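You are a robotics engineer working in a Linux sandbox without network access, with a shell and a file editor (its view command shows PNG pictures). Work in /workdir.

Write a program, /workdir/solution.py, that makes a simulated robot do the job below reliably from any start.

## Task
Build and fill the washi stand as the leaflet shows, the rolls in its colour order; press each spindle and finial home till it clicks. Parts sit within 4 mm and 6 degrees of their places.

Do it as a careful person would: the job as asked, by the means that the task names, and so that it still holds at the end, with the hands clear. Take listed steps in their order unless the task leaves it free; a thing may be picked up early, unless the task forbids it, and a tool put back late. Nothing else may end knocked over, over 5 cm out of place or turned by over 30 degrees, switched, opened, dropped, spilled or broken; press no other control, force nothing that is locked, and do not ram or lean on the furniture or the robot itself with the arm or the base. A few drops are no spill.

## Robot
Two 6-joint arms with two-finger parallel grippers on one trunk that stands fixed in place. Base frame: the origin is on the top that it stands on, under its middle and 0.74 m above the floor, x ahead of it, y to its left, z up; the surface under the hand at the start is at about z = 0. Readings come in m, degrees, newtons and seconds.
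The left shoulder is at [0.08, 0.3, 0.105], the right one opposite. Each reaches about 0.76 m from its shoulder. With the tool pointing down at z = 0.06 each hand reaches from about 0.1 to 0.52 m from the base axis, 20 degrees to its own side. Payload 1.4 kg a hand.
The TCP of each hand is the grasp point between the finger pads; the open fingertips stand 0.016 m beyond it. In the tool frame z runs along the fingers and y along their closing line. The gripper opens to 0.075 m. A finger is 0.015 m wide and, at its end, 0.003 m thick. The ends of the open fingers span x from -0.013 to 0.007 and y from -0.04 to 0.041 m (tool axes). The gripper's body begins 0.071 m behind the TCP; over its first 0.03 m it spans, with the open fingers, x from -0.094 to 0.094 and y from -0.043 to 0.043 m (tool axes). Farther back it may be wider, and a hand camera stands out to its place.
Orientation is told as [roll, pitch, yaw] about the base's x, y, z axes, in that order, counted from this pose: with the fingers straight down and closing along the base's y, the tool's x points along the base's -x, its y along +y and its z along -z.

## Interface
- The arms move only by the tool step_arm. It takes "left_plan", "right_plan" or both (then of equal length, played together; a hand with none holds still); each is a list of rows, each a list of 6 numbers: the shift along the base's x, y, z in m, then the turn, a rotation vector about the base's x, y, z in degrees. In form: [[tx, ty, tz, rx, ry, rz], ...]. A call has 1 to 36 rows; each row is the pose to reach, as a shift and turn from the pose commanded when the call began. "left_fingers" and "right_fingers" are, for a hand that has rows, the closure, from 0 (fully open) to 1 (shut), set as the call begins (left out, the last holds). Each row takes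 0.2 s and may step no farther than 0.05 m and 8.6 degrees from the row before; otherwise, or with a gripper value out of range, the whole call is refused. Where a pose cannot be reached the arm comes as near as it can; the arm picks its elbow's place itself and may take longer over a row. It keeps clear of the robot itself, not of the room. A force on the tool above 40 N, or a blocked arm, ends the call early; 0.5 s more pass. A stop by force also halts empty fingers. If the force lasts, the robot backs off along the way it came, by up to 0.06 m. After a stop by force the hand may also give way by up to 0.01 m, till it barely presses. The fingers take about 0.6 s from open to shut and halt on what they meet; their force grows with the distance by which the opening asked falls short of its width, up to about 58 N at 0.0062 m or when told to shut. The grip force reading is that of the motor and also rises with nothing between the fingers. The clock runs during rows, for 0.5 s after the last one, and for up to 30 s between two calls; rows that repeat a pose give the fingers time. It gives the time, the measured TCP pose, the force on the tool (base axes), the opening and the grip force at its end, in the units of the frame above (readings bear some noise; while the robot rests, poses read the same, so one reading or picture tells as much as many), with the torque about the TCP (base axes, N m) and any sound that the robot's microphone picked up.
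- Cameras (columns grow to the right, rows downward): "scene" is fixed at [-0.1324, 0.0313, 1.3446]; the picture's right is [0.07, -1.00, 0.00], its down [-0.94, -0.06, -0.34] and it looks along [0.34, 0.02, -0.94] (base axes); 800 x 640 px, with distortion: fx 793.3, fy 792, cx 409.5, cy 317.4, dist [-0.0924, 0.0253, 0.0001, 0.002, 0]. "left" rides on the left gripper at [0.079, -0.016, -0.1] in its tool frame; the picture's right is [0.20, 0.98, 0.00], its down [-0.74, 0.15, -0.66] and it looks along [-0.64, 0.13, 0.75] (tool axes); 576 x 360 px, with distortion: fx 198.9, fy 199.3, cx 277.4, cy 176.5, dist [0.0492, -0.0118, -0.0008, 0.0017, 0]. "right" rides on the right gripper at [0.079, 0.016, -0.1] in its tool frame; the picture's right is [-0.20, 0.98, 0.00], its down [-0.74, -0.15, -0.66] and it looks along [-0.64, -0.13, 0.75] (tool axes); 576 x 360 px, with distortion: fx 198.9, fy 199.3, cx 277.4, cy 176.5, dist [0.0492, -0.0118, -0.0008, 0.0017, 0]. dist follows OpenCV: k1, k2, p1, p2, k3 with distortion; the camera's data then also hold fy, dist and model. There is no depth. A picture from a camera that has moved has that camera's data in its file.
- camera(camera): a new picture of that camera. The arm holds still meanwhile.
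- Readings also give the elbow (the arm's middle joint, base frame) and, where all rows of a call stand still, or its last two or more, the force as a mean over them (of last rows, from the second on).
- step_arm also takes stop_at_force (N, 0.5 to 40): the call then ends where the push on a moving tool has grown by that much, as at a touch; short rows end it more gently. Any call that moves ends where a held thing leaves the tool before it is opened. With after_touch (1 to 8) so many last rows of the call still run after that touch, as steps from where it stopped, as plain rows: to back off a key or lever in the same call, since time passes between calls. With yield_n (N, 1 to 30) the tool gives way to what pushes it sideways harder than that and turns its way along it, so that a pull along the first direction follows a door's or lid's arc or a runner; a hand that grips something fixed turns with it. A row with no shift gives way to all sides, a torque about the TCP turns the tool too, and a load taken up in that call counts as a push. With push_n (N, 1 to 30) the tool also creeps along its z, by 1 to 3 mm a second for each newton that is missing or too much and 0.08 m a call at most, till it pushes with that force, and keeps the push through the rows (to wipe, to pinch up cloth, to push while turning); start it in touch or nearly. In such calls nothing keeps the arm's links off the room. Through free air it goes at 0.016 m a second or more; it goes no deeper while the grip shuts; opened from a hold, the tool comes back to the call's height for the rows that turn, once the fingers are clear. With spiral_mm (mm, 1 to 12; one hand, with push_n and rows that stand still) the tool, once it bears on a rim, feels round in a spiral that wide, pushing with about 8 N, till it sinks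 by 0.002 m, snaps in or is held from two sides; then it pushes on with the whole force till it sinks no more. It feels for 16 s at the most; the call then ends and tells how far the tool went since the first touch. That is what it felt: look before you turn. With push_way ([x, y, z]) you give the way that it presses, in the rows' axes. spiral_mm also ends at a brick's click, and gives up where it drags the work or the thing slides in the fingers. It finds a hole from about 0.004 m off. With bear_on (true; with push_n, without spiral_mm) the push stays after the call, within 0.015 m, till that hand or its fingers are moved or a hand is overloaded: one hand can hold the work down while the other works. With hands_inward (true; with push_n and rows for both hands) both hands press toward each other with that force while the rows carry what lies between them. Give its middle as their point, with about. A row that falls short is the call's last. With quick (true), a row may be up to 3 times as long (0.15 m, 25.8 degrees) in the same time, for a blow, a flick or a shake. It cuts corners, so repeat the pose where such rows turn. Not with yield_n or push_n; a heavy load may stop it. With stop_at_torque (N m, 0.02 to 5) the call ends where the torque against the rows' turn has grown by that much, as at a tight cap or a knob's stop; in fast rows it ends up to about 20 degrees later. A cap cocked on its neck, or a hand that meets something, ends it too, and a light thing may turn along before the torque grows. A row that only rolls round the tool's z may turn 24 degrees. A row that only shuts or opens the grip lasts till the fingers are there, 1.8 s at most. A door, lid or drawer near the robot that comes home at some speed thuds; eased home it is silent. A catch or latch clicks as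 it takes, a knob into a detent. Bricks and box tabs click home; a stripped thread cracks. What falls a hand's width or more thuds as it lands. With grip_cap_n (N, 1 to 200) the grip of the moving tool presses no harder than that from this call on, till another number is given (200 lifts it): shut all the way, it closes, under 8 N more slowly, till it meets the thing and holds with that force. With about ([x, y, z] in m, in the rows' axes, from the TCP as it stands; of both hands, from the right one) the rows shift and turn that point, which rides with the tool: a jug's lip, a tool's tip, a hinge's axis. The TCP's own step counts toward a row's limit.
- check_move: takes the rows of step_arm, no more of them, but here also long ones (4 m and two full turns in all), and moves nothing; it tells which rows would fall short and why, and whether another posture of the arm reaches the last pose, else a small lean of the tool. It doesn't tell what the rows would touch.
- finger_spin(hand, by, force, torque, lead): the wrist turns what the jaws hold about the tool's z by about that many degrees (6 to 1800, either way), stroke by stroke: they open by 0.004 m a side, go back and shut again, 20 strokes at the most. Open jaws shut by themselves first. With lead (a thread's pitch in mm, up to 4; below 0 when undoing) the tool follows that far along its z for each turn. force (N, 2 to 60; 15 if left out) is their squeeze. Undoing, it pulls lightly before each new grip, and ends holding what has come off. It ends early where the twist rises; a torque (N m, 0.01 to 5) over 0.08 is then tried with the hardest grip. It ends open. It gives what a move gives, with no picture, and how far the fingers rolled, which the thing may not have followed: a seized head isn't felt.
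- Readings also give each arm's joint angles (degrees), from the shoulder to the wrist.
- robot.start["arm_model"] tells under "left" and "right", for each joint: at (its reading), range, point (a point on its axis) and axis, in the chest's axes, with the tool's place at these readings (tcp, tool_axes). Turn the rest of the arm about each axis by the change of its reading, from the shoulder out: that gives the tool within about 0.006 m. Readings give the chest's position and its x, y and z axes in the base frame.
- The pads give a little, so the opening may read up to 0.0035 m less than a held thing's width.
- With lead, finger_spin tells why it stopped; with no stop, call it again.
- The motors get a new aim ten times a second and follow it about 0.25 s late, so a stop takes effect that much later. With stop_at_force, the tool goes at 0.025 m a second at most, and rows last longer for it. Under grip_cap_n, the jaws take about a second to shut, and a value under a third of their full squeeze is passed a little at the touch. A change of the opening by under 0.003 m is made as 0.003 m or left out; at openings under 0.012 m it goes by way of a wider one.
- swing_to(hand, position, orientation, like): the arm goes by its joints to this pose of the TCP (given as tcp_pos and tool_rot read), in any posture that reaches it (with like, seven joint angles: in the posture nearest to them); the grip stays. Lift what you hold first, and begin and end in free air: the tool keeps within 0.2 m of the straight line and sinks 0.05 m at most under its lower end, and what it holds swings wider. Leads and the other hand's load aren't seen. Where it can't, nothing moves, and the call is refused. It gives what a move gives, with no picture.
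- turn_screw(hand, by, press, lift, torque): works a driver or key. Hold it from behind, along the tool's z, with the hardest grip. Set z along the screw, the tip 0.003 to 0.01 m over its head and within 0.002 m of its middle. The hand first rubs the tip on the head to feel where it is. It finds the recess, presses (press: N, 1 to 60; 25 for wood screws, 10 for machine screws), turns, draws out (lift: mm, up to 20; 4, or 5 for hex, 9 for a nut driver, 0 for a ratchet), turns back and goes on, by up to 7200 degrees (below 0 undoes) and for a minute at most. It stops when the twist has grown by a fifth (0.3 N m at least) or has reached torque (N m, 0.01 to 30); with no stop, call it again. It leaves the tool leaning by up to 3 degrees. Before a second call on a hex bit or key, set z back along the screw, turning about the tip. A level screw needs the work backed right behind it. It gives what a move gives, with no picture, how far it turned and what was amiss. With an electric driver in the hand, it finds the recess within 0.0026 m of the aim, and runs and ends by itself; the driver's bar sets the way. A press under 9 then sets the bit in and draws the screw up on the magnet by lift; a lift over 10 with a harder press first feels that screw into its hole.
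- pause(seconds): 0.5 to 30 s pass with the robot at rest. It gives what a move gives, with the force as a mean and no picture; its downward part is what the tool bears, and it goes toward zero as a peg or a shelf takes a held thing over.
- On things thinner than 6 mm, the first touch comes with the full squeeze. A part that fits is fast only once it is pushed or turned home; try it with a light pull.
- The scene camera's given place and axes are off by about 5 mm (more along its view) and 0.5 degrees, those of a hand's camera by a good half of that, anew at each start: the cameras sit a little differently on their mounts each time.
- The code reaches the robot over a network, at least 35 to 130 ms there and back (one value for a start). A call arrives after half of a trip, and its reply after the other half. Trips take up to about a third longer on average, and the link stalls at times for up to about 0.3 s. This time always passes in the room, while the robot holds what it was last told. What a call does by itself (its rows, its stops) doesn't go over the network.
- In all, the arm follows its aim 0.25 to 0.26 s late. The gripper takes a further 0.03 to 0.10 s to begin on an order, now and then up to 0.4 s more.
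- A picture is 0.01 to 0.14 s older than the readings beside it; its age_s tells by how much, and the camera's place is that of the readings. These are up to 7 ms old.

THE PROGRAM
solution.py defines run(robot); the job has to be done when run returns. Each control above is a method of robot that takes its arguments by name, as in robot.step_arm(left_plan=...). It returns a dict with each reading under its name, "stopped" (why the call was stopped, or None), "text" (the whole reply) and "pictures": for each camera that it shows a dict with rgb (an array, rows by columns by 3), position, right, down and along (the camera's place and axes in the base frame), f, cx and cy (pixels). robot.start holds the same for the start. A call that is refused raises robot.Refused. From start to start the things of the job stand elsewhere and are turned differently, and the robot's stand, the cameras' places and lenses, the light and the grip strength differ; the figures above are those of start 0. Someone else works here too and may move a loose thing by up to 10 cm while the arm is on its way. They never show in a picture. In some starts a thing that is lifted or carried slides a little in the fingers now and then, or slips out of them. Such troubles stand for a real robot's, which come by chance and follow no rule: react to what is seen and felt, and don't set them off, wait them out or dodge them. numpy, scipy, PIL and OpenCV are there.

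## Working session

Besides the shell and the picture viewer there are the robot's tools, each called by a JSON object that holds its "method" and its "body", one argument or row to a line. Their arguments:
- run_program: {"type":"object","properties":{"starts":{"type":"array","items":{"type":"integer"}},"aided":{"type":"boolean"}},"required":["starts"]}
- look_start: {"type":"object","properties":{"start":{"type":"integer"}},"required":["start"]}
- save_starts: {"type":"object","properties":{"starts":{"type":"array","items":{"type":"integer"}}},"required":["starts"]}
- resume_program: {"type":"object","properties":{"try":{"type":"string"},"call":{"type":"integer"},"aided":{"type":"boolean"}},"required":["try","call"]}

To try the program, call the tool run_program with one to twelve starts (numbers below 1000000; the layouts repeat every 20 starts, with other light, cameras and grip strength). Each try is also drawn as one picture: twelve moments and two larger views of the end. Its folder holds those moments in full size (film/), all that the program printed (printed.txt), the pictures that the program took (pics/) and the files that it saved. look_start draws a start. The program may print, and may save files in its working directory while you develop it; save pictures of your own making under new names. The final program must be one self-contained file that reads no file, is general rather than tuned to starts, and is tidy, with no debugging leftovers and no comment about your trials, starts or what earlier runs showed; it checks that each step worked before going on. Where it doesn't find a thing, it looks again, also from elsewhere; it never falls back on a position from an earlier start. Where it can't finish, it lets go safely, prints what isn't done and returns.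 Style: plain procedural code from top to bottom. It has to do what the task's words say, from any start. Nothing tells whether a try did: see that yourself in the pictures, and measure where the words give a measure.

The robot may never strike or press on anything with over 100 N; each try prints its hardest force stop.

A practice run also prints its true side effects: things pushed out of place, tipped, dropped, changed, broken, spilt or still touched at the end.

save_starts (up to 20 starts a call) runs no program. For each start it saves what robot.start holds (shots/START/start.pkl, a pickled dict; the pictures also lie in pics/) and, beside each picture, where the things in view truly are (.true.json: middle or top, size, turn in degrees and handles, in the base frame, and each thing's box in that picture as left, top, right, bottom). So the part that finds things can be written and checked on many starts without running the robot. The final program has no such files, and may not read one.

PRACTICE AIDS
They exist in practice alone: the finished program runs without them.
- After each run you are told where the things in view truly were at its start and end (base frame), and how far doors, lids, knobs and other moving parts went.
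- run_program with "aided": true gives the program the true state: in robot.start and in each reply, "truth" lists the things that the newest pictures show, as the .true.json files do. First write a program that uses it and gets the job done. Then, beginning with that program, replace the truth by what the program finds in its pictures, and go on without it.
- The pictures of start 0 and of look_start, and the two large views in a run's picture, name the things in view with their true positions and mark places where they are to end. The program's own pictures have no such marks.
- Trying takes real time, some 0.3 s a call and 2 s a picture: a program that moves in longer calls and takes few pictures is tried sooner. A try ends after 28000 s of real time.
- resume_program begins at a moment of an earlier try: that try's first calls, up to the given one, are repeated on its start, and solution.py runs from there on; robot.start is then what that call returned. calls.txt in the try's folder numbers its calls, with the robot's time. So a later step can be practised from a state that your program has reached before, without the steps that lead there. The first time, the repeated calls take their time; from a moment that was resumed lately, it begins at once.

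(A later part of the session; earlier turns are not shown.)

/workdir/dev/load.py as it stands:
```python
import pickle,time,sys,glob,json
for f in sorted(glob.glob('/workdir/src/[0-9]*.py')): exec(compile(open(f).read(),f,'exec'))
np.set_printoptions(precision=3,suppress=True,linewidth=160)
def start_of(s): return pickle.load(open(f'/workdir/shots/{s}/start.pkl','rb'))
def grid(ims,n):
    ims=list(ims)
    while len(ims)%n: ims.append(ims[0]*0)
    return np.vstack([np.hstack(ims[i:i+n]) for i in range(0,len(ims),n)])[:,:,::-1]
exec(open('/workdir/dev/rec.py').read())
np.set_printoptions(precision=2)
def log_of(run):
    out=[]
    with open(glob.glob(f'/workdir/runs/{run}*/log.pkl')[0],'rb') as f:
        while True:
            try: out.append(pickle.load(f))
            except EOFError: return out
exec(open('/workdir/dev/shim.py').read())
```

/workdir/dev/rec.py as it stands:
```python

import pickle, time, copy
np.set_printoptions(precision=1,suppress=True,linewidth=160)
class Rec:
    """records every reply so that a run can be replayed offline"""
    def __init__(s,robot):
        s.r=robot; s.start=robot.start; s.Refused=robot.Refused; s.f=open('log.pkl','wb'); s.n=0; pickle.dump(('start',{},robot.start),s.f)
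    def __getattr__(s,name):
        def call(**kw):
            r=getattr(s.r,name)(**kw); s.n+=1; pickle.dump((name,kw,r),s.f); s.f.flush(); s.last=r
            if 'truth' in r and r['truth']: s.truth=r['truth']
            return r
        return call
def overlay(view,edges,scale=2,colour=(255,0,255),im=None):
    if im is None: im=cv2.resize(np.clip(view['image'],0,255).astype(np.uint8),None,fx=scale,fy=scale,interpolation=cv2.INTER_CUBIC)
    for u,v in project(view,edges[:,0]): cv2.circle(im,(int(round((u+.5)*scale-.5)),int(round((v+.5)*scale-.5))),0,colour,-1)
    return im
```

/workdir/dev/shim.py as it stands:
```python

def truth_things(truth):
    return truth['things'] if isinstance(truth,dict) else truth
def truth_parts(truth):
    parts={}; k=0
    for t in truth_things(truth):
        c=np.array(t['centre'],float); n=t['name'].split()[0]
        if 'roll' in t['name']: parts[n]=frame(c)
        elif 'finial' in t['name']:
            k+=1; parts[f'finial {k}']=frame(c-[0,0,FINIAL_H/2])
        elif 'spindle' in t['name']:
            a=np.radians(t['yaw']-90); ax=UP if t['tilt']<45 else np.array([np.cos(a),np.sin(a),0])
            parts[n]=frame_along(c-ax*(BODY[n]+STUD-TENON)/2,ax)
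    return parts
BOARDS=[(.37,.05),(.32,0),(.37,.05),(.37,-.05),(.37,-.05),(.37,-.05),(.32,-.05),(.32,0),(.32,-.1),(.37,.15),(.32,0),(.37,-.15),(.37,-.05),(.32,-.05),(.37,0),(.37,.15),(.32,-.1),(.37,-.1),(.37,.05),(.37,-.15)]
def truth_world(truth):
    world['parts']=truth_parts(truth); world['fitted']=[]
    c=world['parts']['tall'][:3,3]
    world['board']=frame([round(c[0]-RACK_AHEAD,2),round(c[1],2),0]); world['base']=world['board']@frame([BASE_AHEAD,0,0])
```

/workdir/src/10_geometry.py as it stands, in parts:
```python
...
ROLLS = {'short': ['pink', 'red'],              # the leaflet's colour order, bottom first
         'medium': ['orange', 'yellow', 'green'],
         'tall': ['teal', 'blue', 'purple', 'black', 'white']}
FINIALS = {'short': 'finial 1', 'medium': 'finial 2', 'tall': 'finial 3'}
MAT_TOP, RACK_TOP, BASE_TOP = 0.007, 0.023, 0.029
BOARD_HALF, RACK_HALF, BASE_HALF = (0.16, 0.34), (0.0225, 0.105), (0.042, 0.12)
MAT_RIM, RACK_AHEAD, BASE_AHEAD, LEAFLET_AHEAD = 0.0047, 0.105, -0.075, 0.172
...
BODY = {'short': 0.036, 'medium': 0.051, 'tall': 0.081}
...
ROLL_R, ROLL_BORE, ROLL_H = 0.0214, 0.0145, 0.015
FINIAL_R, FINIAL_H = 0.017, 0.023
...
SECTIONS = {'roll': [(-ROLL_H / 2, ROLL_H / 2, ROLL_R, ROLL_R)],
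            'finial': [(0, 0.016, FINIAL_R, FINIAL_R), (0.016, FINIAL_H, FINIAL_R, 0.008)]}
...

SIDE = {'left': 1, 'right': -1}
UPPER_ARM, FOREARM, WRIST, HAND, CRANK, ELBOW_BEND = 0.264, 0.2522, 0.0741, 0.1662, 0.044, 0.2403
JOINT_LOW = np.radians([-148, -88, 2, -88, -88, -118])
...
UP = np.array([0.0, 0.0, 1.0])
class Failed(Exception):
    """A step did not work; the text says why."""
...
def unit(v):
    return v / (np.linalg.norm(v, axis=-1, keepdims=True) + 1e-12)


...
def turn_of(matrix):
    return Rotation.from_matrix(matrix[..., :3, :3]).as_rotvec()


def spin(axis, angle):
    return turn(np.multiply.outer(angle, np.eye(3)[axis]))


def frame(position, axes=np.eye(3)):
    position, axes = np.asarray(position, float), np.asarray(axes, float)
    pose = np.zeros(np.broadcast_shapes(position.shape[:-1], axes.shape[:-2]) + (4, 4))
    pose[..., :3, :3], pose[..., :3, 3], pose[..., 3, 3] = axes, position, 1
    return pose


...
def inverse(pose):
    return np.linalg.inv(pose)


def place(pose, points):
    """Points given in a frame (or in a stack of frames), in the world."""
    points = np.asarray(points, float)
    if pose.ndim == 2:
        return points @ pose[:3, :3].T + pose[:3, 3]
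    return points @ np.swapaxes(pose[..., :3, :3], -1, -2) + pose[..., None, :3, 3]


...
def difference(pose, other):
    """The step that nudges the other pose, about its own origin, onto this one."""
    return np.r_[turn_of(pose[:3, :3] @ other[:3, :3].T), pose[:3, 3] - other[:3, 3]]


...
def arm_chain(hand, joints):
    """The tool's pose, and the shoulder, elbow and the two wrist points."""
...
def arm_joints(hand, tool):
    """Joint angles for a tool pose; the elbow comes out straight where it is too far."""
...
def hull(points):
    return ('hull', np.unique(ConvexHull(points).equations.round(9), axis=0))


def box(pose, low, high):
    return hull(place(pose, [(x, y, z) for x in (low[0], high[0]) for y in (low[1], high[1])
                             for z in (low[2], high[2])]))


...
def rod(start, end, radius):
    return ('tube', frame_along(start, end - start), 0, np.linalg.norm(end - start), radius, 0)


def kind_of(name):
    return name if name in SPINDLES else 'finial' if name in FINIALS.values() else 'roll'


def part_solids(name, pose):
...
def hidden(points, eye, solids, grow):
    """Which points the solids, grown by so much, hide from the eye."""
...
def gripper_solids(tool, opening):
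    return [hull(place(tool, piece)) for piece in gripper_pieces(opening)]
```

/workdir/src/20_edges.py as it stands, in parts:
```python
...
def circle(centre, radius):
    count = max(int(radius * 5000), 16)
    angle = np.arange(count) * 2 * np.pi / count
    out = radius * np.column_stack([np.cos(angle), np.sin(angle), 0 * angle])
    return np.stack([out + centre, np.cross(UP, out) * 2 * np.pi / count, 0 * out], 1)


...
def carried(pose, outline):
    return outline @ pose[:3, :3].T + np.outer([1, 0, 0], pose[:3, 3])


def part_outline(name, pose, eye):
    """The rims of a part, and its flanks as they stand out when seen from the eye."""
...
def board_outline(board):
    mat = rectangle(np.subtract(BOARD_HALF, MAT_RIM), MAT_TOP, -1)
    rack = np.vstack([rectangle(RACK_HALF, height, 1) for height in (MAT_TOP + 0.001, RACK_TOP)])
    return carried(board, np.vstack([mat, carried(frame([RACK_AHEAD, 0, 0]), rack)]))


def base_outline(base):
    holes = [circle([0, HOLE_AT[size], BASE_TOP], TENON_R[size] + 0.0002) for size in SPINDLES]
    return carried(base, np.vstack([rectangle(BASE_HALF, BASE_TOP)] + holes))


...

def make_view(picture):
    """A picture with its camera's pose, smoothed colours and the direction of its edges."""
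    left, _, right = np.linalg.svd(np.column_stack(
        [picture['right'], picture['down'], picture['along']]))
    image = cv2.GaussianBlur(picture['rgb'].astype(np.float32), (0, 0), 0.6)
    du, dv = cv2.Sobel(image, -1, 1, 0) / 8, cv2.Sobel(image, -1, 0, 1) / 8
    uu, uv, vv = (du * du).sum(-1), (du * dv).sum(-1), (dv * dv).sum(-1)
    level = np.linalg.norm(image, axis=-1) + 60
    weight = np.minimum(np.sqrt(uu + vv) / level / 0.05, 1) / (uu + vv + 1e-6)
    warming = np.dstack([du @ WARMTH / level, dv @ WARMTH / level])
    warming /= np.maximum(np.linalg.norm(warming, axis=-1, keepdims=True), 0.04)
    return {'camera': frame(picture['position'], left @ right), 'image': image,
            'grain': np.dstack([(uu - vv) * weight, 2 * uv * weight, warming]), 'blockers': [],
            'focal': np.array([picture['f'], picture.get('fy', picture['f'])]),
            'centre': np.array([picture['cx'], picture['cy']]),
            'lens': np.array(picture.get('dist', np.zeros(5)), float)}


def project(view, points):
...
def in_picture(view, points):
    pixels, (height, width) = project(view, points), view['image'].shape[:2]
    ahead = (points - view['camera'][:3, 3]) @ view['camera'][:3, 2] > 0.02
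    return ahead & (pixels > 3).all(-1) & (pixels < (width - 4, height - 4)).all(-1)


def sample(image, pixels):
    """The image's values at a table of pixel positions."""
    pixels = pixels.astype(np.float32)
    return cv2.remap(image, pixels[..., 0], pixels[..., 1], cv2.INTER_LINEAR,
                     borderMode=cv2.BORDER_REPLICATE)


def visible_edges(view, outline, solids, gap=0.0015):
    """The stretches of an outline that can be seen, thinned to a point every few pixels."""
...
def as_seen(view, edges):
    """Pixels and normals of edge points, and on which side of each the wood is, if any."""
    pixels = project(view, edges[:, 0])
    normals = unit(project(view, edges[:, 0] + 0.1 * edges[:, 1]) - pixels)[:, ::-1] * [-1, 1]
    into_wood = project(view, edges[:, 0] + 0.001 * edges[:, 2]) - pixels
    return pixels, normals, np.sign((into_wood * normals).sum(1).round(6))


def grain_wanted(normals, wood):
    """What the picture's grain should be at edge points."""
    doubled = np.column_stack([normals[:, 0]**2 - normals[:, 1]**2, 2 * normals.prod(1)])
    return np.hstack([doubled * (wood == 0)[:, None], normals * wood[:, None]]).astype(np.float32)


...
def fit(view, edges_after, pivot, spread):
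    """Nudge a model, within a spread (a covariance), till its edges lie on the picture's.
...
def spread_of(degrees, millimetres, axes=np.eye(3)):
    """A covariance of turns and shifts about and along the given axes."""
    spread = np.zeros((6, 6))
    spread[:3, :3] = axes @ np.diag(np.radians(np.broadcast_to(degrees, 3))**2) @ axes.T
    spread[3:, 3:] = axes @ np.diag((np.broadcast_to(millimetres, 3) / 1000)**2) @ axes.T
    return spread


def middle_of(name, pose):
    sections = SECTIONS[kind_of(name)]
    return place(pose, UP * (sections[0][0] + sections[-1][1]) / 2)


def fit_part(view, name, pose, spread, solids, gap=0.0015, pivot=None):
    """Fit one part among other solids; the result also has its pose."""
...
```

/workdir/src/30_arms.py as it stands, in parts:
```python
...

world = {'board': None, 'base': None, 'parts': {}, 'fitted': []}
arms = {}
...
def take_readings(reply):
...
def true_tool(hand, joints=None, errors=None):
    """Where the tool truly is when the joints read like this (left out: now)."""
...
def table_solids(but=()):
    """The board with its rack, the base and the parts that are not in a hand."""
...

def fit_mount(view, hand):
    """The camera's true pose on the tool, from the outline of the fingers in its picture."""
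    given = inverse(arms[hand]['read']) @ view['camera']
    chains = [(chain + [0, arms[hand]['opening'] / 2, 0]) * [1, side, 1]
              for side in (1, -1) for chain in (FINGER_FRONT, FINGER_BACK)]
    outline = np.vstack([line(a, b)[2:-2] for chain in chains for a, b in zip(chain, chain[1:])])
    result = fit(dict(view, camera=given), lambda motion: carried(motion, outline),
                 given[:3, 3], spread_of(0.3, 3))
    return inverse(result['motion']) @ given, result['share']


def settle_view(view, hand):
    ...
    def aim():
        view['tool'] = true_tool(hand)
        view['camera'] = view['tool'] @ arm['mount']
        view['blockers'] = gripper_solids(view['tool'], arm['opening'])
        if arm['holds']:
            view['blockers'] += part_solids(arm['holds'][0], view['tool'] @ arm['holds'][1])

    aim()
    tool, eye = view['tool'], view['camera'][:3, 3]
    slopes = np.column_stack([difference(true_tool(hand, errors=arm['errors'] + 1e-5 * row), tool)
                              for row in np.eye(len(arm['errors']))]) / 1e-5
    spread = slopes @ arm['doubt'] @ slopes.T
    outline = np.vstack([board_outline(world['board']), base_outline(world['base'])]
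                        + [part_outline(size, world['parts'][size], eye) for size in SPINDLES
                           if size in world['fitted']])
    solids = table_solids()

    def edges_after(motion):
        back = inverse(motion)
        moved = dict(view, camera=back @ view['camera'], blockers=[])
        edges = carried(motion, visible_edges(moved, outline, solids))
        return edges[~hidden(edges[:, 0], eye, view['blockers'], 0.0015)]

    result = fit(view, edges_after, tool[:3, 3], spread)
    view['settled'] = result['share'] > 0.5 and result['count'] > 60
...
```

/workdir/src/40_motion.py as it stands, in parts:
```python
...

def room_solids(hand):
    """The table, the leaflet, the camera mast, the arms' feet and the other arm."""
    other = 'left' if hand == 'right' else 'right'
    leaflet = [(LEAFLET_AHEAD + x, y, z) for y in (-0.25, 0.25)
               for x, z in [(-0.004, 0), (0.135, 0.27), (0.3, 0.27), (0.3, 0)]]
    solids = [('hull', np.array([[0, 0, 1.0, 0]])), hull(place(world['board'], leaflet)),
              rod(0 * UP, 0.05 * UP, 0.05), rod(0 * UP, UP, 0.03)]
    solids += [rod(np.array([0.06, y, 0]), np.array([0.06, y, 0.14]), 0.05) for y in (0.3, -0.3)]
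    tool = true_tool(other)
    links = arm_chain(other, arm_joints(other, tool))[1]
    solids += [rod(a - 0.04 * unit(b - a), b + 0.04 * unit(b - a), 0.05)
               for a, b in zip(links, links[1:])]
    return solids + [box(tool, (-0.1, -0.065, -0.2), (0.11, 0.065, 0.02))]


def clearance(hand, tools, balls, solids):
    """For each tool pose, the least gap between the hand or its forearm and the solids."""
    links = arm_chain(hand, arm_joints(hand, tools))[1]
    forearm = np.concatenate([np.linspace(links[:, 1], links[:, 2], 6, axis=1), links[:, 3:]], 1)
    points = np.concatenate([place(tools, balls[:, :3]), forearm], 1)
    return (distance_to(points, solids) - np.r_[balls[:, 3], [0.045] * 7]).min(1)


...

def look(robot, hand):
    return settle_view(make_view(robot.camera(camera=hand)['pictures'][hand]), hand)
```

```bash
cd /workdir; cat > src/35_finding.py <<'E'
# ---------------------------------------------------------------- finding things

# Each material against the grey mat: log red/green, log blue/green, and how dark and how
# bright it may be beside its surroundings.
COLOURS = {'pink': (0.34, 0.16, 0.55, 2.0), 'red': (0.8, -0.06, 0.4, 1.2),
           'orange': (0.45, -0.7, 0.45, 1.3), 'yellow': (0.1, -0.9, 0.55, 1.7),
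           'green': (-0.42, -0.58, 0.3, 1.3), 'teal': (-0.82, 0.05, 0.3, 1.3),
           'blue': (-0.25, 0.58, 0.3, 1.3), 'purple': (0.34, 0.43, 0.3, 1.2),
           'black': (0.05, -0.06, 0.0, 0.4), 'white': (-0.02, 0.02, 1.3, 9.0),
           'finial': (0.25, -0.19, 0.25, 0.7), 'spindle': (0.22, -0.28, 0.65, 1.6)}
PARTS = SPINDLES + [colour for size in SPINDLES for colour in ROLLS[size]] + list(FINIALS.values())
GRID = 0.002


def ground(points):
    """The height of the table, the mat, the rack or the base under points."""
    height = np.zeros(np.shape(points)[:-1])
    for pose, half, top in [(world['board'], BOARD_HALF, MAT_TOP), (world['base'], BASE_HALF, BASE_TOP),
                            (world['board'] @ frame([RACK_AHEAD, 0, 0]), RACK_HALF, RACK_TOP)]:
        inside = (np.abs(place(inverse(pose), points)[..., :2]) < half).all(-1)
        height = np.where(inside, top, height)
    return height


def add_colours(view):
    """Give a view its colours against the mat's grey and its brightness against the surroundings."""
    spots = np.mgrid[-0.145:0.145:25j, -0.325:0.325:50j, 0.008:0.008:1j].reshape(3, -1).T
    spots = place(world['board'], spots)
    spots = spots[in_picture(view, spots) & ~hidden(spots, view['camera'][:3, 3],
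                                                    view['blockers'] + table_solids()[1:], 0.004)]
    if len(spots) > 30:
        grey = np.median(sample(view['image'], project(view, spots)[None])[0], 0)
        world['grey'][view['name']] = grey / grey.mean()
    image = view['image'] / world['grey'].get(view['name'], world['grey']['scene'])
    logs, level = np.log(image + 15), image.mean(-1)
    floor = 0.35 * np.percentile(level, 65)
    around = np.exp(cv2.GaussianBlur(np.log(np.maximum(level, floor)), (0, 0), 25))
    view['colours'] = np.dstack([logs[..., 0] - logs[..., 1], logs[..., 2] - logs[..., 1],
                                 level / around, 0.035 + 2.5 / (level + 15)]).astype(np.float32)
    return view


def likeness(view, name, points):
    """How much the picture looks like a part's material at a table of points, from 0 to 1."""
    *hue, darkest, brightest = COLOURS['spindle' if name in SPINDLES else name.split()[0]]
    colours = sample(view['colours'], project(view, points))
    depth = np.clip(colours[..., :2] @ hue / np.dot(hue, hue), 0.65, 1.7)
    off_hue = np.linalg.norm(colours[..., :2] - depth[..., None] * hue, axis=-1)
    off_hue /= colours[..., 3] + 0.1 * depth * np.linalg.norm(hue)
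    off_level = (colours[..., 2] - np.clip(colours[..., 2], darkest, brightest)) / 0.1
    return np.exp(-(off_hue**2 + off_level**2) / 2)


def part_surface(name):
    """Points on a part where it has its own colour, and the normals there."""
    rings = []
    for z0, z1, r0, r1 in SECTIONS[kind_of(name)]:
        for share in np.linspace(0, 1, int((z1 - z0) / 0.005) + 3)[1:-1]:
            rings.append((z0 + share * (z1 - z0), r0 + share * (r1 - r0), z1 - z0, r0 - r1))
    if kind_of(name) == 'roll':
        rings += [(side * ROLL_H / 2, r, 0, side) for side in (1, -1) for r in (0.0178, 0.0188, 0.0198)]
    if kind_of(name) == 'finial':
        rings += [(FINIAL_H, 0.004, 0, 1), (0, 0.012, 0, -1)]
    points = [circle(z * UP, radius)[::3, 0] for z, radius, _, _ in rings]
    normals = [unit(out * unit(ring * [1, 1, 0]) + up * UP) for ring, (_, _, out, up) in zip(points, rings)]
    return np.vstack(points), np.vstack(normals)


def colour_match(view, name, pose, solids):
    """How well the visible surface of a part in this pose has the part's colour."""
    points, normals = part_surface(name)
    points, eye = place(pose, points), view['camera'][:3, 3]
    facing = (normals @ pose[:3, :3].T * unit(eye - points)).sum(1) > 0.3
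    points = points[facing & in_picture(view, points)]
    points = points[~hidden(points, eye, part_solids(name, pose) + solids, -0.0003)
                    & ~hidden(points, eye, view['blockers'], 0.002)]
    return likeness(view, name, points[None]).mean() if len(points) > 8 else 0.0


def resting_poses(name, odd):
    """How a part can rest with its middle over the origin: as it usually does, or otherwise."""
    sections = SECTIONS[kind_of(name)]
    low, high, radius = sections[0][0], sections[-1][1], max(section[2] for section in sections)
    centred = frame(-UP * (low + high) / 2)
    standing = [frame(UP * (high - low) / 2, spin(0, flip)) @ centred for flip in (0, np.pi)]
    lying = [frame(UP * radius, spin(2, heading) @ spin(1, np.pi / 2)) @ centred
             for heading in np.radians(np.arange(0, 360, 15))]
    if name in SPINDLES:
        return standing if odd else lying
    if kind_of(name) == 'roll':
        return lying[:12] if odd else standing[:1]
    return standing[1:] + lying[::2] if odd else standing[:1]


def seeds(view, name, centre, reach, solids, odd):
    """Poses around a centre where a part's footprint covers its colour best."""
    points, normals = part_surface(name)
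    poses = resting_poses(name, odd)
    steps = np.arange(-reach - 0.05, reach + 0.05, GRID)
    grid = np.stack(np.meshgrid(centre[0] + steps, centre[1] + steps, [0.0], indexing='ij'), -1)[:, :, 0]
    grid[..., 2] = ground(grid)
    height = np.mean([place(pose, points)[normals @ pose[2, :3] > 0.4, 2].mean() for pose in poses])
    tops = grid + height * UP
    alike = (likeness(view, name, tops) * in_picture(view, tops)).astype(np.float32)
    lit = alike > 0.05
    alike[lit] *= ~hidden(tops[lit], view['camera'][:3, 3], view['blockers'] + solids, 0.001)
    responses = []
    for pose in poses:
        cells = np.round(place(pose, points)[normals @ pose[2, :3] > 0.4, :2] / GRID).astype(int) + 35
        footprint = np.zeros((71, 71), np.float32)
        np.add.at(footprint, tuple(cells.T), 1 / len(cells))
        responses.append(cv2.filter2D(alike, -1, cv2.GaussianBlur(footprint, (0, 0), 0.8)
                                      - 0.8 * cv2.GaussianBlur(footprint, (0, 0), 7)))
    best = np.max(responses, 0) * (np.hypot(*np.meshgrid(steps, steps)) < reach)
    local = place(inverse(world['board']), grid)
    best *= (grid[..., 0] > -0.05) & (local[..., 0] < 0.36) & (np.abs(local[..., 1]) < 0.58)
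    peaks = np.argwhere((best == cv2.dilate(best, np.ones((11, 11)))) & (best > max(0.08, 0.5 * best.max())))
    peaks = sorted(map(tuple, peaks), key=lambda peak: -best[peak])[:6]
    order = [np.argsort([-response[peak] for response in responses]) for peak in peaks]
    return [frame(grid[peak]) @ poses[k] for peak, ranks in zip(peaks, order)
            for k in ranks[:6 if odd else 1]]


def turned_over(name, pose):
    """The pose with a part's ends swapped and its thick middle left in place."""
    middle = BODY[name] / 2 if name in SPINDLES else 0
    return pose @ frame(UP * middle, spin(0, np.pi)) @ frame(-UP * middle)


def fit_resting(view, name, pose, solids):
    """Fit a part that rests near this pose; the result's score tells how surely it is there."""
    middle = middle_of(name, pose)
    uneven = np.ptp(ground(circle(middle, 0.022)[:, 0])) > 0 and name not in SPINDLES
    tilt, height = (10, 2.5) if uneven else (0.7, 0.5)
    result = fit_part(view, name, pose, spread_of([tilt, tilt, 8], [4, 4, height]), solids)
    colour = colour_match(view, name, result['pose'], solids)
    return dict(result, colour=colour, score=result['share'] * min(colour / 0.6, 0.9 + colour / 6))


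def find_part(view, name, centre, reach, odd=False):
    """The best fit of a part within reach of a centre."""
    solids = table_solids(but=[name])
    poses = seeds(view, name, centre, reach, solids, odd)
    if name in SPINDLES and not odd:
        poses += [turned_over(name, pose) for pose in poses]
        holes = [world['board'] @ frame([RACK_AHEAD, y, RACK_TOP]) for y in (-0.075, 0, 0.075)]
        poses += [hole for hole in holes if np.linalg.norm(hole[:2, 3] - centre[:2]) < reach]
    fits = [fit_resting(view, name, pose, solids) for pose in poses]
    return max(fits, key=lambda result: result['score'], default={'score': 0})


def find_board(view):
    """Place the board and the base by the scene camera's picture, and true up that camera."""
    outline = board_outline(np.eye(4))[::8]
    grain = cv2.GaussianBlur(view['grain'], (0, 0), 3)
    best = -1
    for yaw in np.radians(np.arange(-12, 13, 3)):
        for x in np.arange(0.24, 0.46, 0.01):
            edges = carried(frame([x, 0, 0], spin(2, yaw)), outline)
            wanted = grain_wanted(*as_seen(view, edges)[1:]).ravel()
            shifts = np.outer(np.arange(-0.25, 0.25, 0.01), [0, 1, 0])
            merit = sample(grain, project(view, edges[:, 0] + shifts[:, None])).reshape(50, -1) @ wanted
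            if merit.max() > best:
                best, board = merit.max(), frame(shifts[merit.argmax()] + [x, 0, 0], spin(2, yaw))
    world['board'], world['base'] = board, board @ frame([BASE_AHEAD, 0, 0])
    edges = visible_edges(view, board_outline(board), table_solids())
    flat = fit(view, lambda motion: carried(motion, edges), board[:3, 3],
               spread_of([0.001, 0.001, 2], [8, 8, 0.001]))
    world['board'], world['base'] = flat['motion'] @ world['board'], flat['motion'] @ world['base']
    edges = carried(flat['motion'], edges)
    full = fit(view, lambda motion: carried(motion, edges), board[:3, 3], spread_of(0.5, [3, 3, 10]))
    view['camera'] = world['scene camera'] = inverse(full['motion']) @ view['camera']
    if full['share'] < 0.5 or not refit_base(view, 3, 8):
        raise Failed('the board with the marble base is not to be seen')


def stand_outline(eye):
    """The edges of the base and of the spindles that are home in it."""
    return np.vstack([base_outline(world['base'])] + [part_outline(size, world['parts'][size], eye)
                                                      for size in SPINDLES if size in world['fitted']])


def refit_base(view, degrees, millimetres):
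    """Shift the base, with all that is on it, to where a picture shows it."""
    edges = visible_edges(view, stand_outline(view['camera'][:3, 3]), table_solids())
    result = fit(view, lambda motion: carried(motion, edges), world['base'][:3, 3],
                 spread_of([0.001, 0.001, degrees], [millimetres, millimetres, 0.001]))
    if result['share'] < 0.5:
        return False
    world['base'] = result['motion'] @ world['base']
    for name in world['fitted']:
        world['parts'][name] = result['motion'] @ world['parts'][name]
    return True


E
python3 - <<'E'
p='/workdir/src/30_arms.py'; s=open(p).read()
s=s.replace("'parts': {}, 'fitted': []}","'parts': {}, 'fitted': [], 'grey': {}}")
a=s.index("    outline = np.vstack([board_outline(world['board']), base_outline"); b=s.index("    solids = table_solids()\n")
s=s[:a]+"    outline = np.vstack([board_outline(world['board']), stand_outline(eye)])\n"+s[b:]
open(p,'w').write(s)
p='/workdir/src/20_edges.py'; s=open(p).read()
s=s.replace('def make_view(picture):','def make_view(name, picture):').replace("    return {'camera': frame(picture['position'], left @ right), 'image': image,","    return {'name': name, 'camera': frame(picture['position'], left @ right), 'image': image,")
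open(p,'w').write(s)
E
cat > dev/t3.py <<'E'
exec(open('/workdir/dev/load.py').read())
def shots(d,s): return pickle.load(open(f'/workdir/shots/{s}/start.pkl','rb')), json.load(open(f'/workdir/shots/{s}/pics/000_scene.true.json'))
for s in map(int,sys.argv[1:]):
    st,T=shots(0,s); TP=truth_parts(T); arms.clear(); take_readings(st); world.update(parts={},fitted=[],grey={})
    v=make_view('scene',st['pictures']['scene']); t=time.time()
    world['board']=np.eye(4); v['blockers']=room_solids('left')[6:]+room_solids('right')[6:]
    find_board(v); add_colours(v)
    TB=frame([*BOARDS[s%20],0]); W=TB@inverse(world['board'])
    out=f"{s} board {(world['board'][:2,3]-TB[:2,3])*1000} base {((W@world['base'])[:2,3]-TB[:2,3]+[.075,0])*1000} {time.time()-t:.1f}s "
    good=[]
    for n in ['tall']+[p for p in PARTS if p!='tall']:
        r=find_part(v,n,world['board'][:3,3],0.65)
        cands=[k for k in TP if k==n or ('finial' in k and 'finial' in n)]
        if r['score']==0: out+=f"\n   {n} none (truth {'yes' if n in TP else 'no'})"; continue
        P=W@r['pose']; e=min([np.linalg.norm(middle_of(n,P)-middle_of(k,TP[k])) for k in cands]+[9])*1000
        if r['score']>0.4: world['parts'][n]=r['pose']
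        if e>5 or r['score']<0.55: out+=f"\n   {n} err {e:.0f} share {r['share']:.2f} col {r['colour']:.2f} n {r['count']} at {P[:3,3]*1000//1}"
        else: good.append(r['score'])
    print(out,'\n   good',len(good),round(min(good),2),f'{time.time()-t:.1f}s')
E
python3 dev/t3.py 0 1 2 3 7 9
```

```text
0 board [-11.56   2.37] base [-0.34 -0.14] 0.4s 
   medium err 260 share 0.56 col 0.98 n 50 at [476.  37.  35.]
   red err 416 share 0.25 col 0.09 n 61 at [591.  -4.   7.]
   orange err 350 share 0.55 col 0.23 n 29 at [472.  48.  29.]
   white err 217 share 0.34 col 0.53 n 61 at [567.  53.   7.] 
   good 12 0.66 9.0s
1 board [-16.52   4.65] base [-0.39  0.46] 0.4s 
   short err 66 share 0.94 col 0.85 n 18 at [424.   0.  22.]
   medium err 7 share 0.50 col 0.76 n 58 at [481. -18.  19.]
   yellow err 6 share 0.91 col 0.97 n 90 at [152. 175.   7.]
   black err 473 share 0.45 col 0.61 n 87 at [ 55. 328.   7.]
   white err 278 share 0.36 col 0.43 n 72 at [559.  82.   7.] 
   good 11 0.83 9.1s
2 board [ 7.29 14.76] base [-0.39 -0.32] 0.4s 
   red err 438 share 0.24 col 0.12 n 68 at [582.  18.   7.]
   yellow err 872 share 0.71 col 0.65 n 28 at [ 511. -525.    7.]
   teal none (truth yes)
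   purple err 486 share 0.41 col 0.10 n 68 at [614. 118.   7.]
   finial 3 err 6 share 0.50 col 0.53 n 38 at [486. -77.   7.] 
   good 11 0.75 9.5s
3 board [-2.29 -3.91] base [-0.42  0.34] 0.4s 
   short err 7 share 0.72 col 0.88 n 50 at [ 347. -148.   19.]
   blue err 378 share 0.33 col 0.04 n 67 at [718. 131.   7.]
   purple err 575 share 0.33 col 0.12 n 69 at [620.  41.   7.]
   black err 685 share 0.57 col 0.24 n 51 at [ 44. 292.   7.] 
   good 12 0.63 9.8s
7 board [ 0.96 -2.87] base [-0.58 -0.39] 0.4s 
   tall err 183 share 0.63 col 0.76 n 30 at [282. 112.  19.]
   medium err 175 share 0.50 col 0.79 n 18 at [484.  70.  19.]
   pink err 454 share 0.47 col 0.09 n 43 at [408. 264.  14.]
   orange err 7 share 0.75 col 0.83 n 24 at [ 155. -155.    7.]
   green err 313 share 0.40 col 0.04 n 43 at [541. 146.   7.]
   purple err 5 share 0.96 col 0.72 n 24 at [ 156. -286.    8.]
   white err 295 share 0.44 col 0.79 n 36 at [596.  56.   7.]
   finial 3 err 112 share 0.78 col 0.46 n 27 at [ 300. -300.    6.] 
   good 8 0.7 11.3s
9 board [-2.09 21.44] base [ 0.19 -8.83] 0.4s 
   tall err 7 share 0.79 col 0.98 n 56 at [476. 143.  22.]
   short err 116 share 0.95 col 0.96 n 22 at [476. 143.  22.]
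   medium err 10 share 0.62 col 0.80 n 61 at [368.  11.  19.]
   pink err 8 share 0.97 col 0.91 n 59 at [384.  81.  14.]
   orange err 479 share 0.56 col 0.30 n 50 at [432. 223.  14.]
   yellow err 6 share 0.85 col 0.86 n 40 at [377. 505.   9.]
   green err 6 share 0.89 col 0.95 n 56 at [402. 175.  14.]
   blue err 6 share 0.88 col 0.87 n 58 at [215. 136.  14.]
   purple err 12 share 0.95 col 0.79 n 77 at [ 122. -100.    7.]
   black err 75 share 0.47 col 0.69 n 74 at [40. 30.  7.]
   white err 363 share 0.46 col 0.54 n 50 at [682. 151.   7.]
   finial 2 err 22 share 0.58 col 0.52 n 26 at [356. 251.   8.]
   finial 3 err 51 share 0.82 col 0.75 n 40 at [341. 234.  33.] 
   good 3 0.8 11.5s
```

```bash
cd /workdir; cat > /tmp/a.py <<'E'
exec(open('/workdir/dev/load.py').read())
ims=[]
for s in (7,9):
    st=start_of(s); arms.clear(); take_readings(st); world.update(parts={},fitted=[],grey={})
    v=make_view('scene',st['pictures']['scene']); world['board']=np.eye(4); v['blockers']=room_solids('left')[6:]+room_solids('right')[6:]
    c0=v['camera'].copy(); find_board(v); d=difference(v['camera'],c0); print(c0[:3,3],np.degrees(d[:3]),d[3:]*1000,np.degrees(turn_of(world['board'])))
    e=visible_edges(v,np.vstack([board_outline(world['board']),base_outline(world['base'])]),table_solids())
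    im=overlay(v,e); u,w=(project(v,world['board'][:3,3]-[0.07,0,0])*2).astype(int); ims.append(im[max(w-300,0):max(w-300,0)+600,u-400:u+400])
cv2.imwrite('v/a.png',grid(ims,2))
for s in range(20): print(s,np.round(start_of(s)['pictures']['scene']['position'],2),end='; ')
E
python3 /tmp/a.py
```

```text
[-0.45 -1.    1.33] [ 0.18 -0.19  0.07] [-4.65 -6.21 -2.52] [-0.    0.   -0.15]
[-0.46 -0.65  0.84] [ 0.1   0.64 -0.58] [3.95 7.37 6.51] [-0.   -0.   -0.62]
0 [-0.13  0.03  1.34]; 1 [-0.17  0.42  0.88]; 2 [ 0.12 -0.05  1.02]; 3 [-0.05  0.06  1.03]; 4 [0.1  0.01 1.08]; 5 [0.03 0.09 1.01]; 6 [-0.09 -0.17  1.4 ]; 7 [-0.45 -1.    1.33]; 8 [-0.08 -0.26  1.03]; 9 [-0.46 -0.65  0.84]; 10 [-0.05 -0.05  1.  ]; 11 [0.06 0.03 1.1 ]; 12 [0.1  0.   1.05]; 13 [-0.21 -0.15  1.38]; 14 [-0.02  0.02  1.07]; 15 [-0.24 -0.36  0.77]; 16 [-0.27  0.05  1.36]; 17 [0.05 0.08 1.05]; 18 [ 0.11 -0.05  1.07]; 19 [-0.11  0.31  0.89]; 
```

View /workdir/v/a.png

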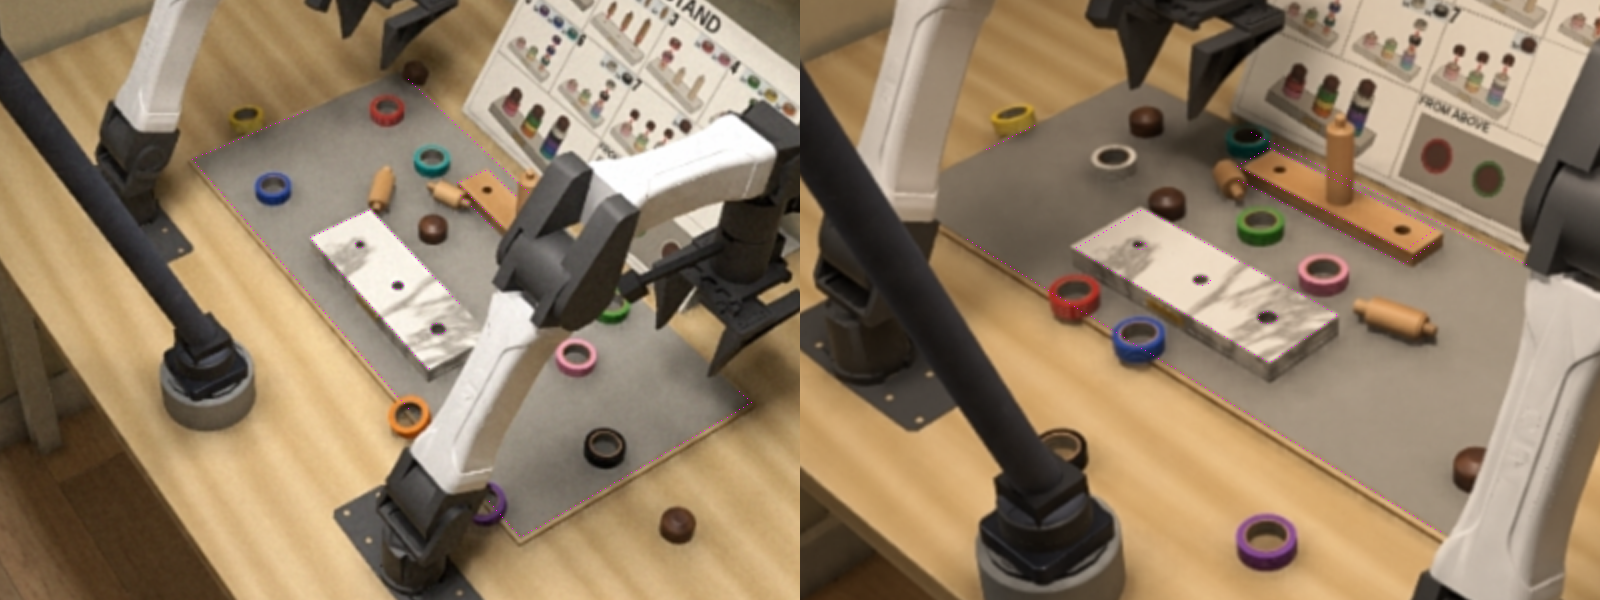

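```bash
cd /workdir; cat > dev/ed.py <<'E'
class Ed:
    def __init__(s,p): s.p='/workdir/src/'+p; s.s=open(s.p).read()
    def rep(s,a,b):
        assert s.s.count(a)==1,(s.s.count(a),a); s.s=s.s.replace(a,b); s.save(); return s
    def cut(s,a,b,new=''):
        i=s.s.index(a); j=s.s.index(b,i+1) if b else len(s.s); s.s=s.s[:i]+new+s.s[j:]; s.save(); return s
    def save(s): open(s.p,'w').write(s.s)
E
python3 - <<'E'
exec(open('/workdir/dev/ed.py').read())
e=Ed('40_motion.py')
e.cut('def room_solids','def clearance','''def room_solids(hand):
    """The table and all that a hand has to keep clear of beside the things of the job."""
    table = ('hull', np.array([[0, 0, 1.0, 0]]))
    return [table] + furniture() + arm_solids(OTHER[hand])


''')
e.cut('def look(robot',None,'')
Ed('10_geometry.py').rep("SIDE = {'left': 1, 'right': -1}\n","SIDE, OTHER = {'left': 1, 'right': -1}, {'left': 'right', 'right': 'left'}\n")
e=Ed('30_arms.py')
e.rep('def fit_mount','''def furniture():
    """The leaflet, the camera mast and the arms' feet."""
    leaflet = [(LEAFLET_AHEAD + x, y, z) for y in (-0.24, 0.24)
               for x, z in [(-0.003, 0), (0.138, 0.27), (0.3, 0.27), (0.3, 0)]]
    feet = [rod(np.array([0.06, y, 0]), np.array([0.06, y, 0.14]), 0.048) for y in (0.3, -0.3)]
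    return feet + [hull(place(world['board'], leaflet)), rod(0 * UP, 0.04 * UP, 0.05),
                   rod(0 * UP, 0.09 * UP, 0.04), rod(0 * UP, np.array([-0.1, 0, 0.7]), 0.03)]


def arm_solids(hand):
    tool = true_tool(hand)
    links = arm_chain(hand, arm_joints(hand, tool))[1]
    return ([rod(a - 0.04 * unit(b - a), b + 0.04 * unit(b - a), 0.045) for a, b in zip(links, links[1:])]
            + [box(tool, (-0.097, -0.065, -0.19), (0.01, 0.065, 0.02)),
               box(tool, (0, -0.04, -0.135), (0.11, 0.04, -0.08))])


def fit_mount''')
e.rep("""        view['blockers'] = gripper_solids(view['tool'], arm['opening'])
""","""        view['blockers'] = (gripper_solids(view['tool'], arm['opening']) + furniture()
                            + arm_solids(OTHER[hand]))
""")
e=Ed('35_finding.py')
e.cut("    steps = np.arange(-reach - 0.05","    height = np.mean","""    low = np.maximum(centre[:2] - reach, [-0.04, world['board'][1, 3] - 0.56]) - 0.04
    high = np.minimum(centre[:2] + reach, world['board'][:2, 3] + [0.34, 0.56]) + 0.04
    grid = np.moveaxis(np.mgrid[low[0]:high[0]:GRID, low[1]:high[1]:GRID, 0:1][..., 0], 0, -1)
    grid[..., 2] = ground(grid)
""")
e.cut("    best = np.max(responses, 0)","    peaks = np.argwhere","""    best = np.max(responses, 0) * (np.linalg.norm(grid[..., :2] - centre[:2], axis=-1) < reach)
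""")
e.cut("    return dict(result, colour=colour","def find_part","""    sure = result['share'] > 0.55 and colour > 0.4 and result['share'] + colour > 1.15
    return dict(result, colour=colour, score=sure * (result['share'] - 0.4) * colour * result['count'])


""")
e.rep("def find_board",'''def spot_parts(view, names, centre, reach, odd=False):
    """Search a picture for parts and note those that it shows, the surest first."""
    fits = {name: find_part(view, name, centre, reach, odd) for name in names}
    found = []
    while fits:
        name = max(fits, key=lambda name: fits[name]['score'])
        best = fits.pop(name)
        if best['score'] < 5:
            break
        world['parts'][name] = best['pose']
        found.append(name)
        for other, result in fits.items():
            if result['score'] and np.linalg.norm(middle_of(other, result['pose'])
                                                  - middle_of(name, best['pose'])) < 0.06:
                fits[other] = find_part(view, other, centre, reach, odd)
    return found


def find_board''')
e.cut("    edges = visible_edges(view, board_outline(board)","def stand_outline","""    edges = visible_edges(view, np.vstack([board_outline(board), base_outline(world['base'])]),
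                          table_solids())
    flat = fit(view, lambda motion: carried(motion, edges), board[:3, 3],
               spread_of([0.001, 0.001, 2], [8, 8, 0.001]))
    world['board'], world['base'] = flat['motion'] @ world['board'], flat['motion'] @ world['base']
    edges = carried(flat['motion'], edges)
    full = fit(view, lambda motion: carried(motion, edges), board[:3, 3], spread_of(0.5, [3, 3, 10]))
    view['camera'] = world['scene camera'] = inverse(full['motion']) @ view['camera']
    return full['share'] > 0.5


""")
E
cat > dev/t3.py <<'E'
exec(open('/workdir/dev/load.py').read())
def check(s,v,T):
    TP=truth_parts(T); world.update(parts={},fitted=[],grey={}); t=time.time()
    world['board']=frame([0.37,0,0]); v['blockers']=arm_solids('left')+arm_solids('right')
    ok=find_board(v); v['blockers']+=furniture(); add_colours(v)
    TB=frame([*BOARDS[s%20],0]); W=TB@inverse(world['board'])
    out=f"{s} {ok} board {((world['board'][:2,3]-TB[:2,3])*1000).round()}"
    found=spot_parts(v,PARTS,world['board'][:3,3],0.7)
    for n in found:
        cands=[k for k in TP if k==n or ('finial' in k and 'finial' in n)]
        P=W@world['parts'][n]; e=min([np.linalg.norm(middle_of(n,P)-middle_of(k,TP[k])) for k in cands]+[9])*1000
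        if e>4: r=fit_resting(v,n,world['parts'][n],table_solids([n])); out+=f" | {n} err {e:.0f} sh {r['share']:.2f} col {r['colour']:.2f} n {r['count']}"
    vis=lambda k: np.mean(~hidden(place(inverse(W)@TP[k],part_surface(k)[0]),v['camera'][:3,3],v['blockers'],0.002))
    miss=[(k,round(float(vis(k)),1)) for k in TP if vis(k)>0.3 and min([np.linalg.norm(middle_of(n,W@world['parts'][n])-middle_of(k,TP[k])) for n in found if kind_of(n)==kind_of(k)]+[9])>0.02]
    print(out,'found',len(found),'missed',miss,f'{time.time()-t:.0f}s',flush=True)
for s in map(int,sys.argv[1:]):
    st=start_of(s); T=json.load(open(f'/workdir/shots/{s}/pics/000_scene.true.json')); arms.clear(); take_readings(st)
    check(s,make_view('scene',st['pictures']['scene']),T)
E
export OMP_NUM_THREADS=1; python3 dev/t3.py 0 1 2 3 4 5 6 7 8 9 > /tmp/o1 & python3 dev/t3.py 10 11 12 13 14 15 16 17 18 19 > /tmp/o2; wait; cat /tmp/o1 /tmp/o2
```

```text
0 True board [-9. -2.] | blue err 4 sh 0.87 col 0.91 n 67 | black err 5 sh 0.85 col 0.50 n 55 found 15 missed [('finial 2', 1.0)] 10s
1 True board [-15.   6.] | yellow err 5 sh 0.94 col 0.97 n 86 | blue err 5 sh 0.90 col 0.88 n 90 | medium err 54 sh 1.00 col 0.00 n 23 | short err 12 sh 0.52 col 0.82 n 61 found 14 missed [('white', 0.4), ('finial 1', 1.0), ('medium', 1.0)] 10s
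2 True board [ 8. 13.] | purple err 8 sh 0.98 col 0.80 n 63 | short err 301 sh 0.66 col 0.92 n 56 | finial 2 err 5 sh 0.84 col 0.84 n 45 | medium err 307 sh 0.56 col 0.74 n 55 found 12 missed [('short', 1.0), ('medium', 1.0)] 9s
3 True board [-2. -2.] | orange err 6 sh 0.92 col 0.95 n 76 | yellow err 5 sh 0.92 col 0.98 n 66 found 15 missed [] 9s
4 True board [-4. -5.] | blue err 5 sh 0.75 col 0.94 n 77 found 13 missed [('short', 0.6)] 9s
5 True board [  3. -11.] | blue err 5 sh 0.80 col 0.89 n 70 found 15 missed [('finial 1', 1.0)] 14s
6 True board [ 7. -1.] found 13 missed [] 9s
7 True board [ 1. -3.] | purple err 5 sh 0.84 col 0.74 n 32 | orange err 7 sh 0.77 col 0.78 n 26 found 13 missed [('finial 1', 0.4)] 11s
8 True board [3. 2.] | red err 5 sh 0.79 col 0.93 n 72 | blue err 5 sh 0.93 col 0.67 n 59 | finial 1 err 7 sh 0.79 col 0.98 n 33 | finial 3 err 6 sh 0.78 col 0.90 n 50 | short err 44 sh 0.56 col 0.96 n 57 found 14 missed [('short', 1.0), ('medium', 1.0), ('finial 3', 1.0)] 10s
9 True board [-4. 18.] | orange err 5 sh 1.00 col 0.92 n 52 | yellow err 5 sh 0.79 col 0.94 n 39 found 15 missed [] 9s
10 True board [1. 6.] | yellow err 5 sh 1.00 col 0.97 n 66 | blue err 5 sh 0.71 col 0.87 n 34 found 15 missed [('finial 2', 1.0)] 9s
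11 True board [ -2. -15.] found 12 missed [('purple', 0.9)] 16s
12 True board [-5.  4.] | red err 5 sh 0.78 col 0.90 n 32 found 14 missed [('black', 0.3), ('finial 3', 1.0)] 11s
13 True board [-0.  5.] | yellow err 5 sh 0.94 col 0.99 n 65 | blue err 4 sh 0.83 col 0.95 n 63 found 12 missed [('black', 0.5), ('white', 1.0), ('finial 1', 1.0), ('medium', 1.0), ('finial 2', 1.0)] 9s
14 True board [-2.  2.] | orange err 5 sh 0.87 col 0.89 n 84 | yellow err 4 sh 0.76 col 0.98 n 86 | purple err 4 sh 0.63 col 0.74 n 65 found 13 missed [] 9s
15 True board [-10.  11.] | medium err 75 sh 0.82 col 0.96 n 34 | finial 2 err 354 sh 0.72 col 0.49 n 43 found 14 missed [('white', 0.5), ('medium', 1.0)] 10s
16 True board [ 6. -6.] | yellow err 5 sh 0.89 col 0.95 n 65 | red err 4 sh 0.85 col 0.83 n 47 found 14 missed [('black', 1.0), ('finial 1', 0.3), ('finial 2', 1.0)] 15s
17 True board [-7.  5.] | orange err 5 sh 0.87 col 0.91 n 78 | blue err 5 sh 0.81 col 0.96 n 88 found 11 missed [('white', 1.0), ('medium', 1.0), ('finial 3', 0.8)] 8s
18 True board [-4. -8.] | yellow err 5 sh 0.91 col 0.92 n 64 found 14 missed [('short', 1.0), ('finial 2', 0.3)] 8s
19 True board [ -1. -10.] | blue err 5 sh 0.86 col 0.88 n 91 | medium err 127 sh 0.75 col 0.78 n 40 | short err 4 sh 0.61 col 0.78 n 59 found 14 missed [('yellow', 1.0), ('medium', 0.5)] 10s
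```

```bash
cd /workdir; cat > dev/t4.py <<'E'
exec(open('/workdir/dev/load.py').read())
ims=[]; stats={}
for s in range(20):
    st=start_of(s); T=json.load(open(f'/workdir/shots/{s}/pics/000_scene.true.json')); arms.clear(); take_readings(st)
    v=make_view('scene',st['pictures']['scene']); TP=truth_parts(T); world.update(parts={},fitted=[],grey={})
    world['board']=frame([0.37,0,0]); v['blockers']=arm_solids('left')+arm_solids('right')
    find_board(v); v['blockers']+=furniture(); add_colours(v)
    W=world['board']@inverse(frame([*BOARDS[s%20],0])); world['parts']={k:W@p for k,p in TP.items()}
    for n,p in world['parts'].items():
        if np.mean(~hidden(place(p,part_surface(n)[0]),v['camera'][:3,3],v['blockers'],0.002))<0.9: continue
        c=[p]+([frame(middle_of(n,p))@frame([0,0,0],spin(2,np.pi))@frame(-middle_of(n,p))@p] if n in('short','medium') else [])
        r=max([fit_resting(v,n,q,table_solids([n])) for q in c],key=lambda r:r['share'])
        f=find_part(v,n,middle_of(n,p),0.03)
        stats.setdefault(kind_of(n) if n not in('white','black') else n,[]).append((r['share'],r['colour'],r['count'],r['score'],f['score']))
        if f['score']<5 or r['score']<5:
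            e=visible_edges(v,part_outline(n,r['pose'],v['camera'][:3,3]),table_solids([n])+part_solids(n,r['pose']))
            im=overlay(v,e,3); u,w=(project(v,middle_of(n,p))*3).astype(int); im=cv2.copyMakeBorder(im,100,100,100,100,0)[w+10:w+190,u+10:u+190].copy()
            cv2.putText(im,f"{s} {n[:3]} {r['share']:.2f} {r['colour']:.2f} {f['score']:.0f}",(2,14),0,0.45,(255,255,255)); ims.append(im)
for k,a in stats.items(): print(k,len(a),np.percentile(a,[5,25,50],axis=0).T.round(2).tolist())
cv2.imwrite('v/a.png',grid(ims[:32],8))
E
python3 dev/t4.py
```

```text
roll 118 [[0.77, 0.88, 0.96], [0.76, 0.89, 0.95], [57.85, 66.0, 73.0], [21.35, 31.42, 36.42], [20.53, 30.5, 35.28]]
black 10 [[0.63, 0.8, 0.83], [0.28, 0.45, 0.56], [55.9, 61.0, 73.5], [4.92, 13.4, 17.24], [3.66, 11.53, 16.36]]
short 18 [[0.24, 0.38, 0.56], [0.49, 0.66, 0.81], [40.4, 49.0, 55.0], [0.0, 0.0, 6.55], [0.0, 8.83, 12.36]]
medium 19 [[0.3, 0.54, 0.65], [0.51, 0.71, 0.92], [42.5, 57.5, 62.0], [0.0, 3.56, 12.93], [6.31, 10.28, 13.44]]
finial 38 [[0.65, 0.8, 0.84], [0.78, 0.85, 0.89], [36.7, 46.25, 51.0], [8.6, 16.35, 20.19], [0.0, 14.17, 19.3]]
tall 19 [[0.73, 0.77, 0.81], [0.92, 0.95, 0.97], [51.9, 56.0, 62.0], [18.86, 22.12, 25.1], [18.81, 22.44, 24.55]]
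white 16 [[0.76, 0.81, 0.89], [0.34, 0.65, 0.72], [61.5, 66.5, 74.0], [0.0, 20.14, 23.44], [0.0, 20.01, 24.18]]
```

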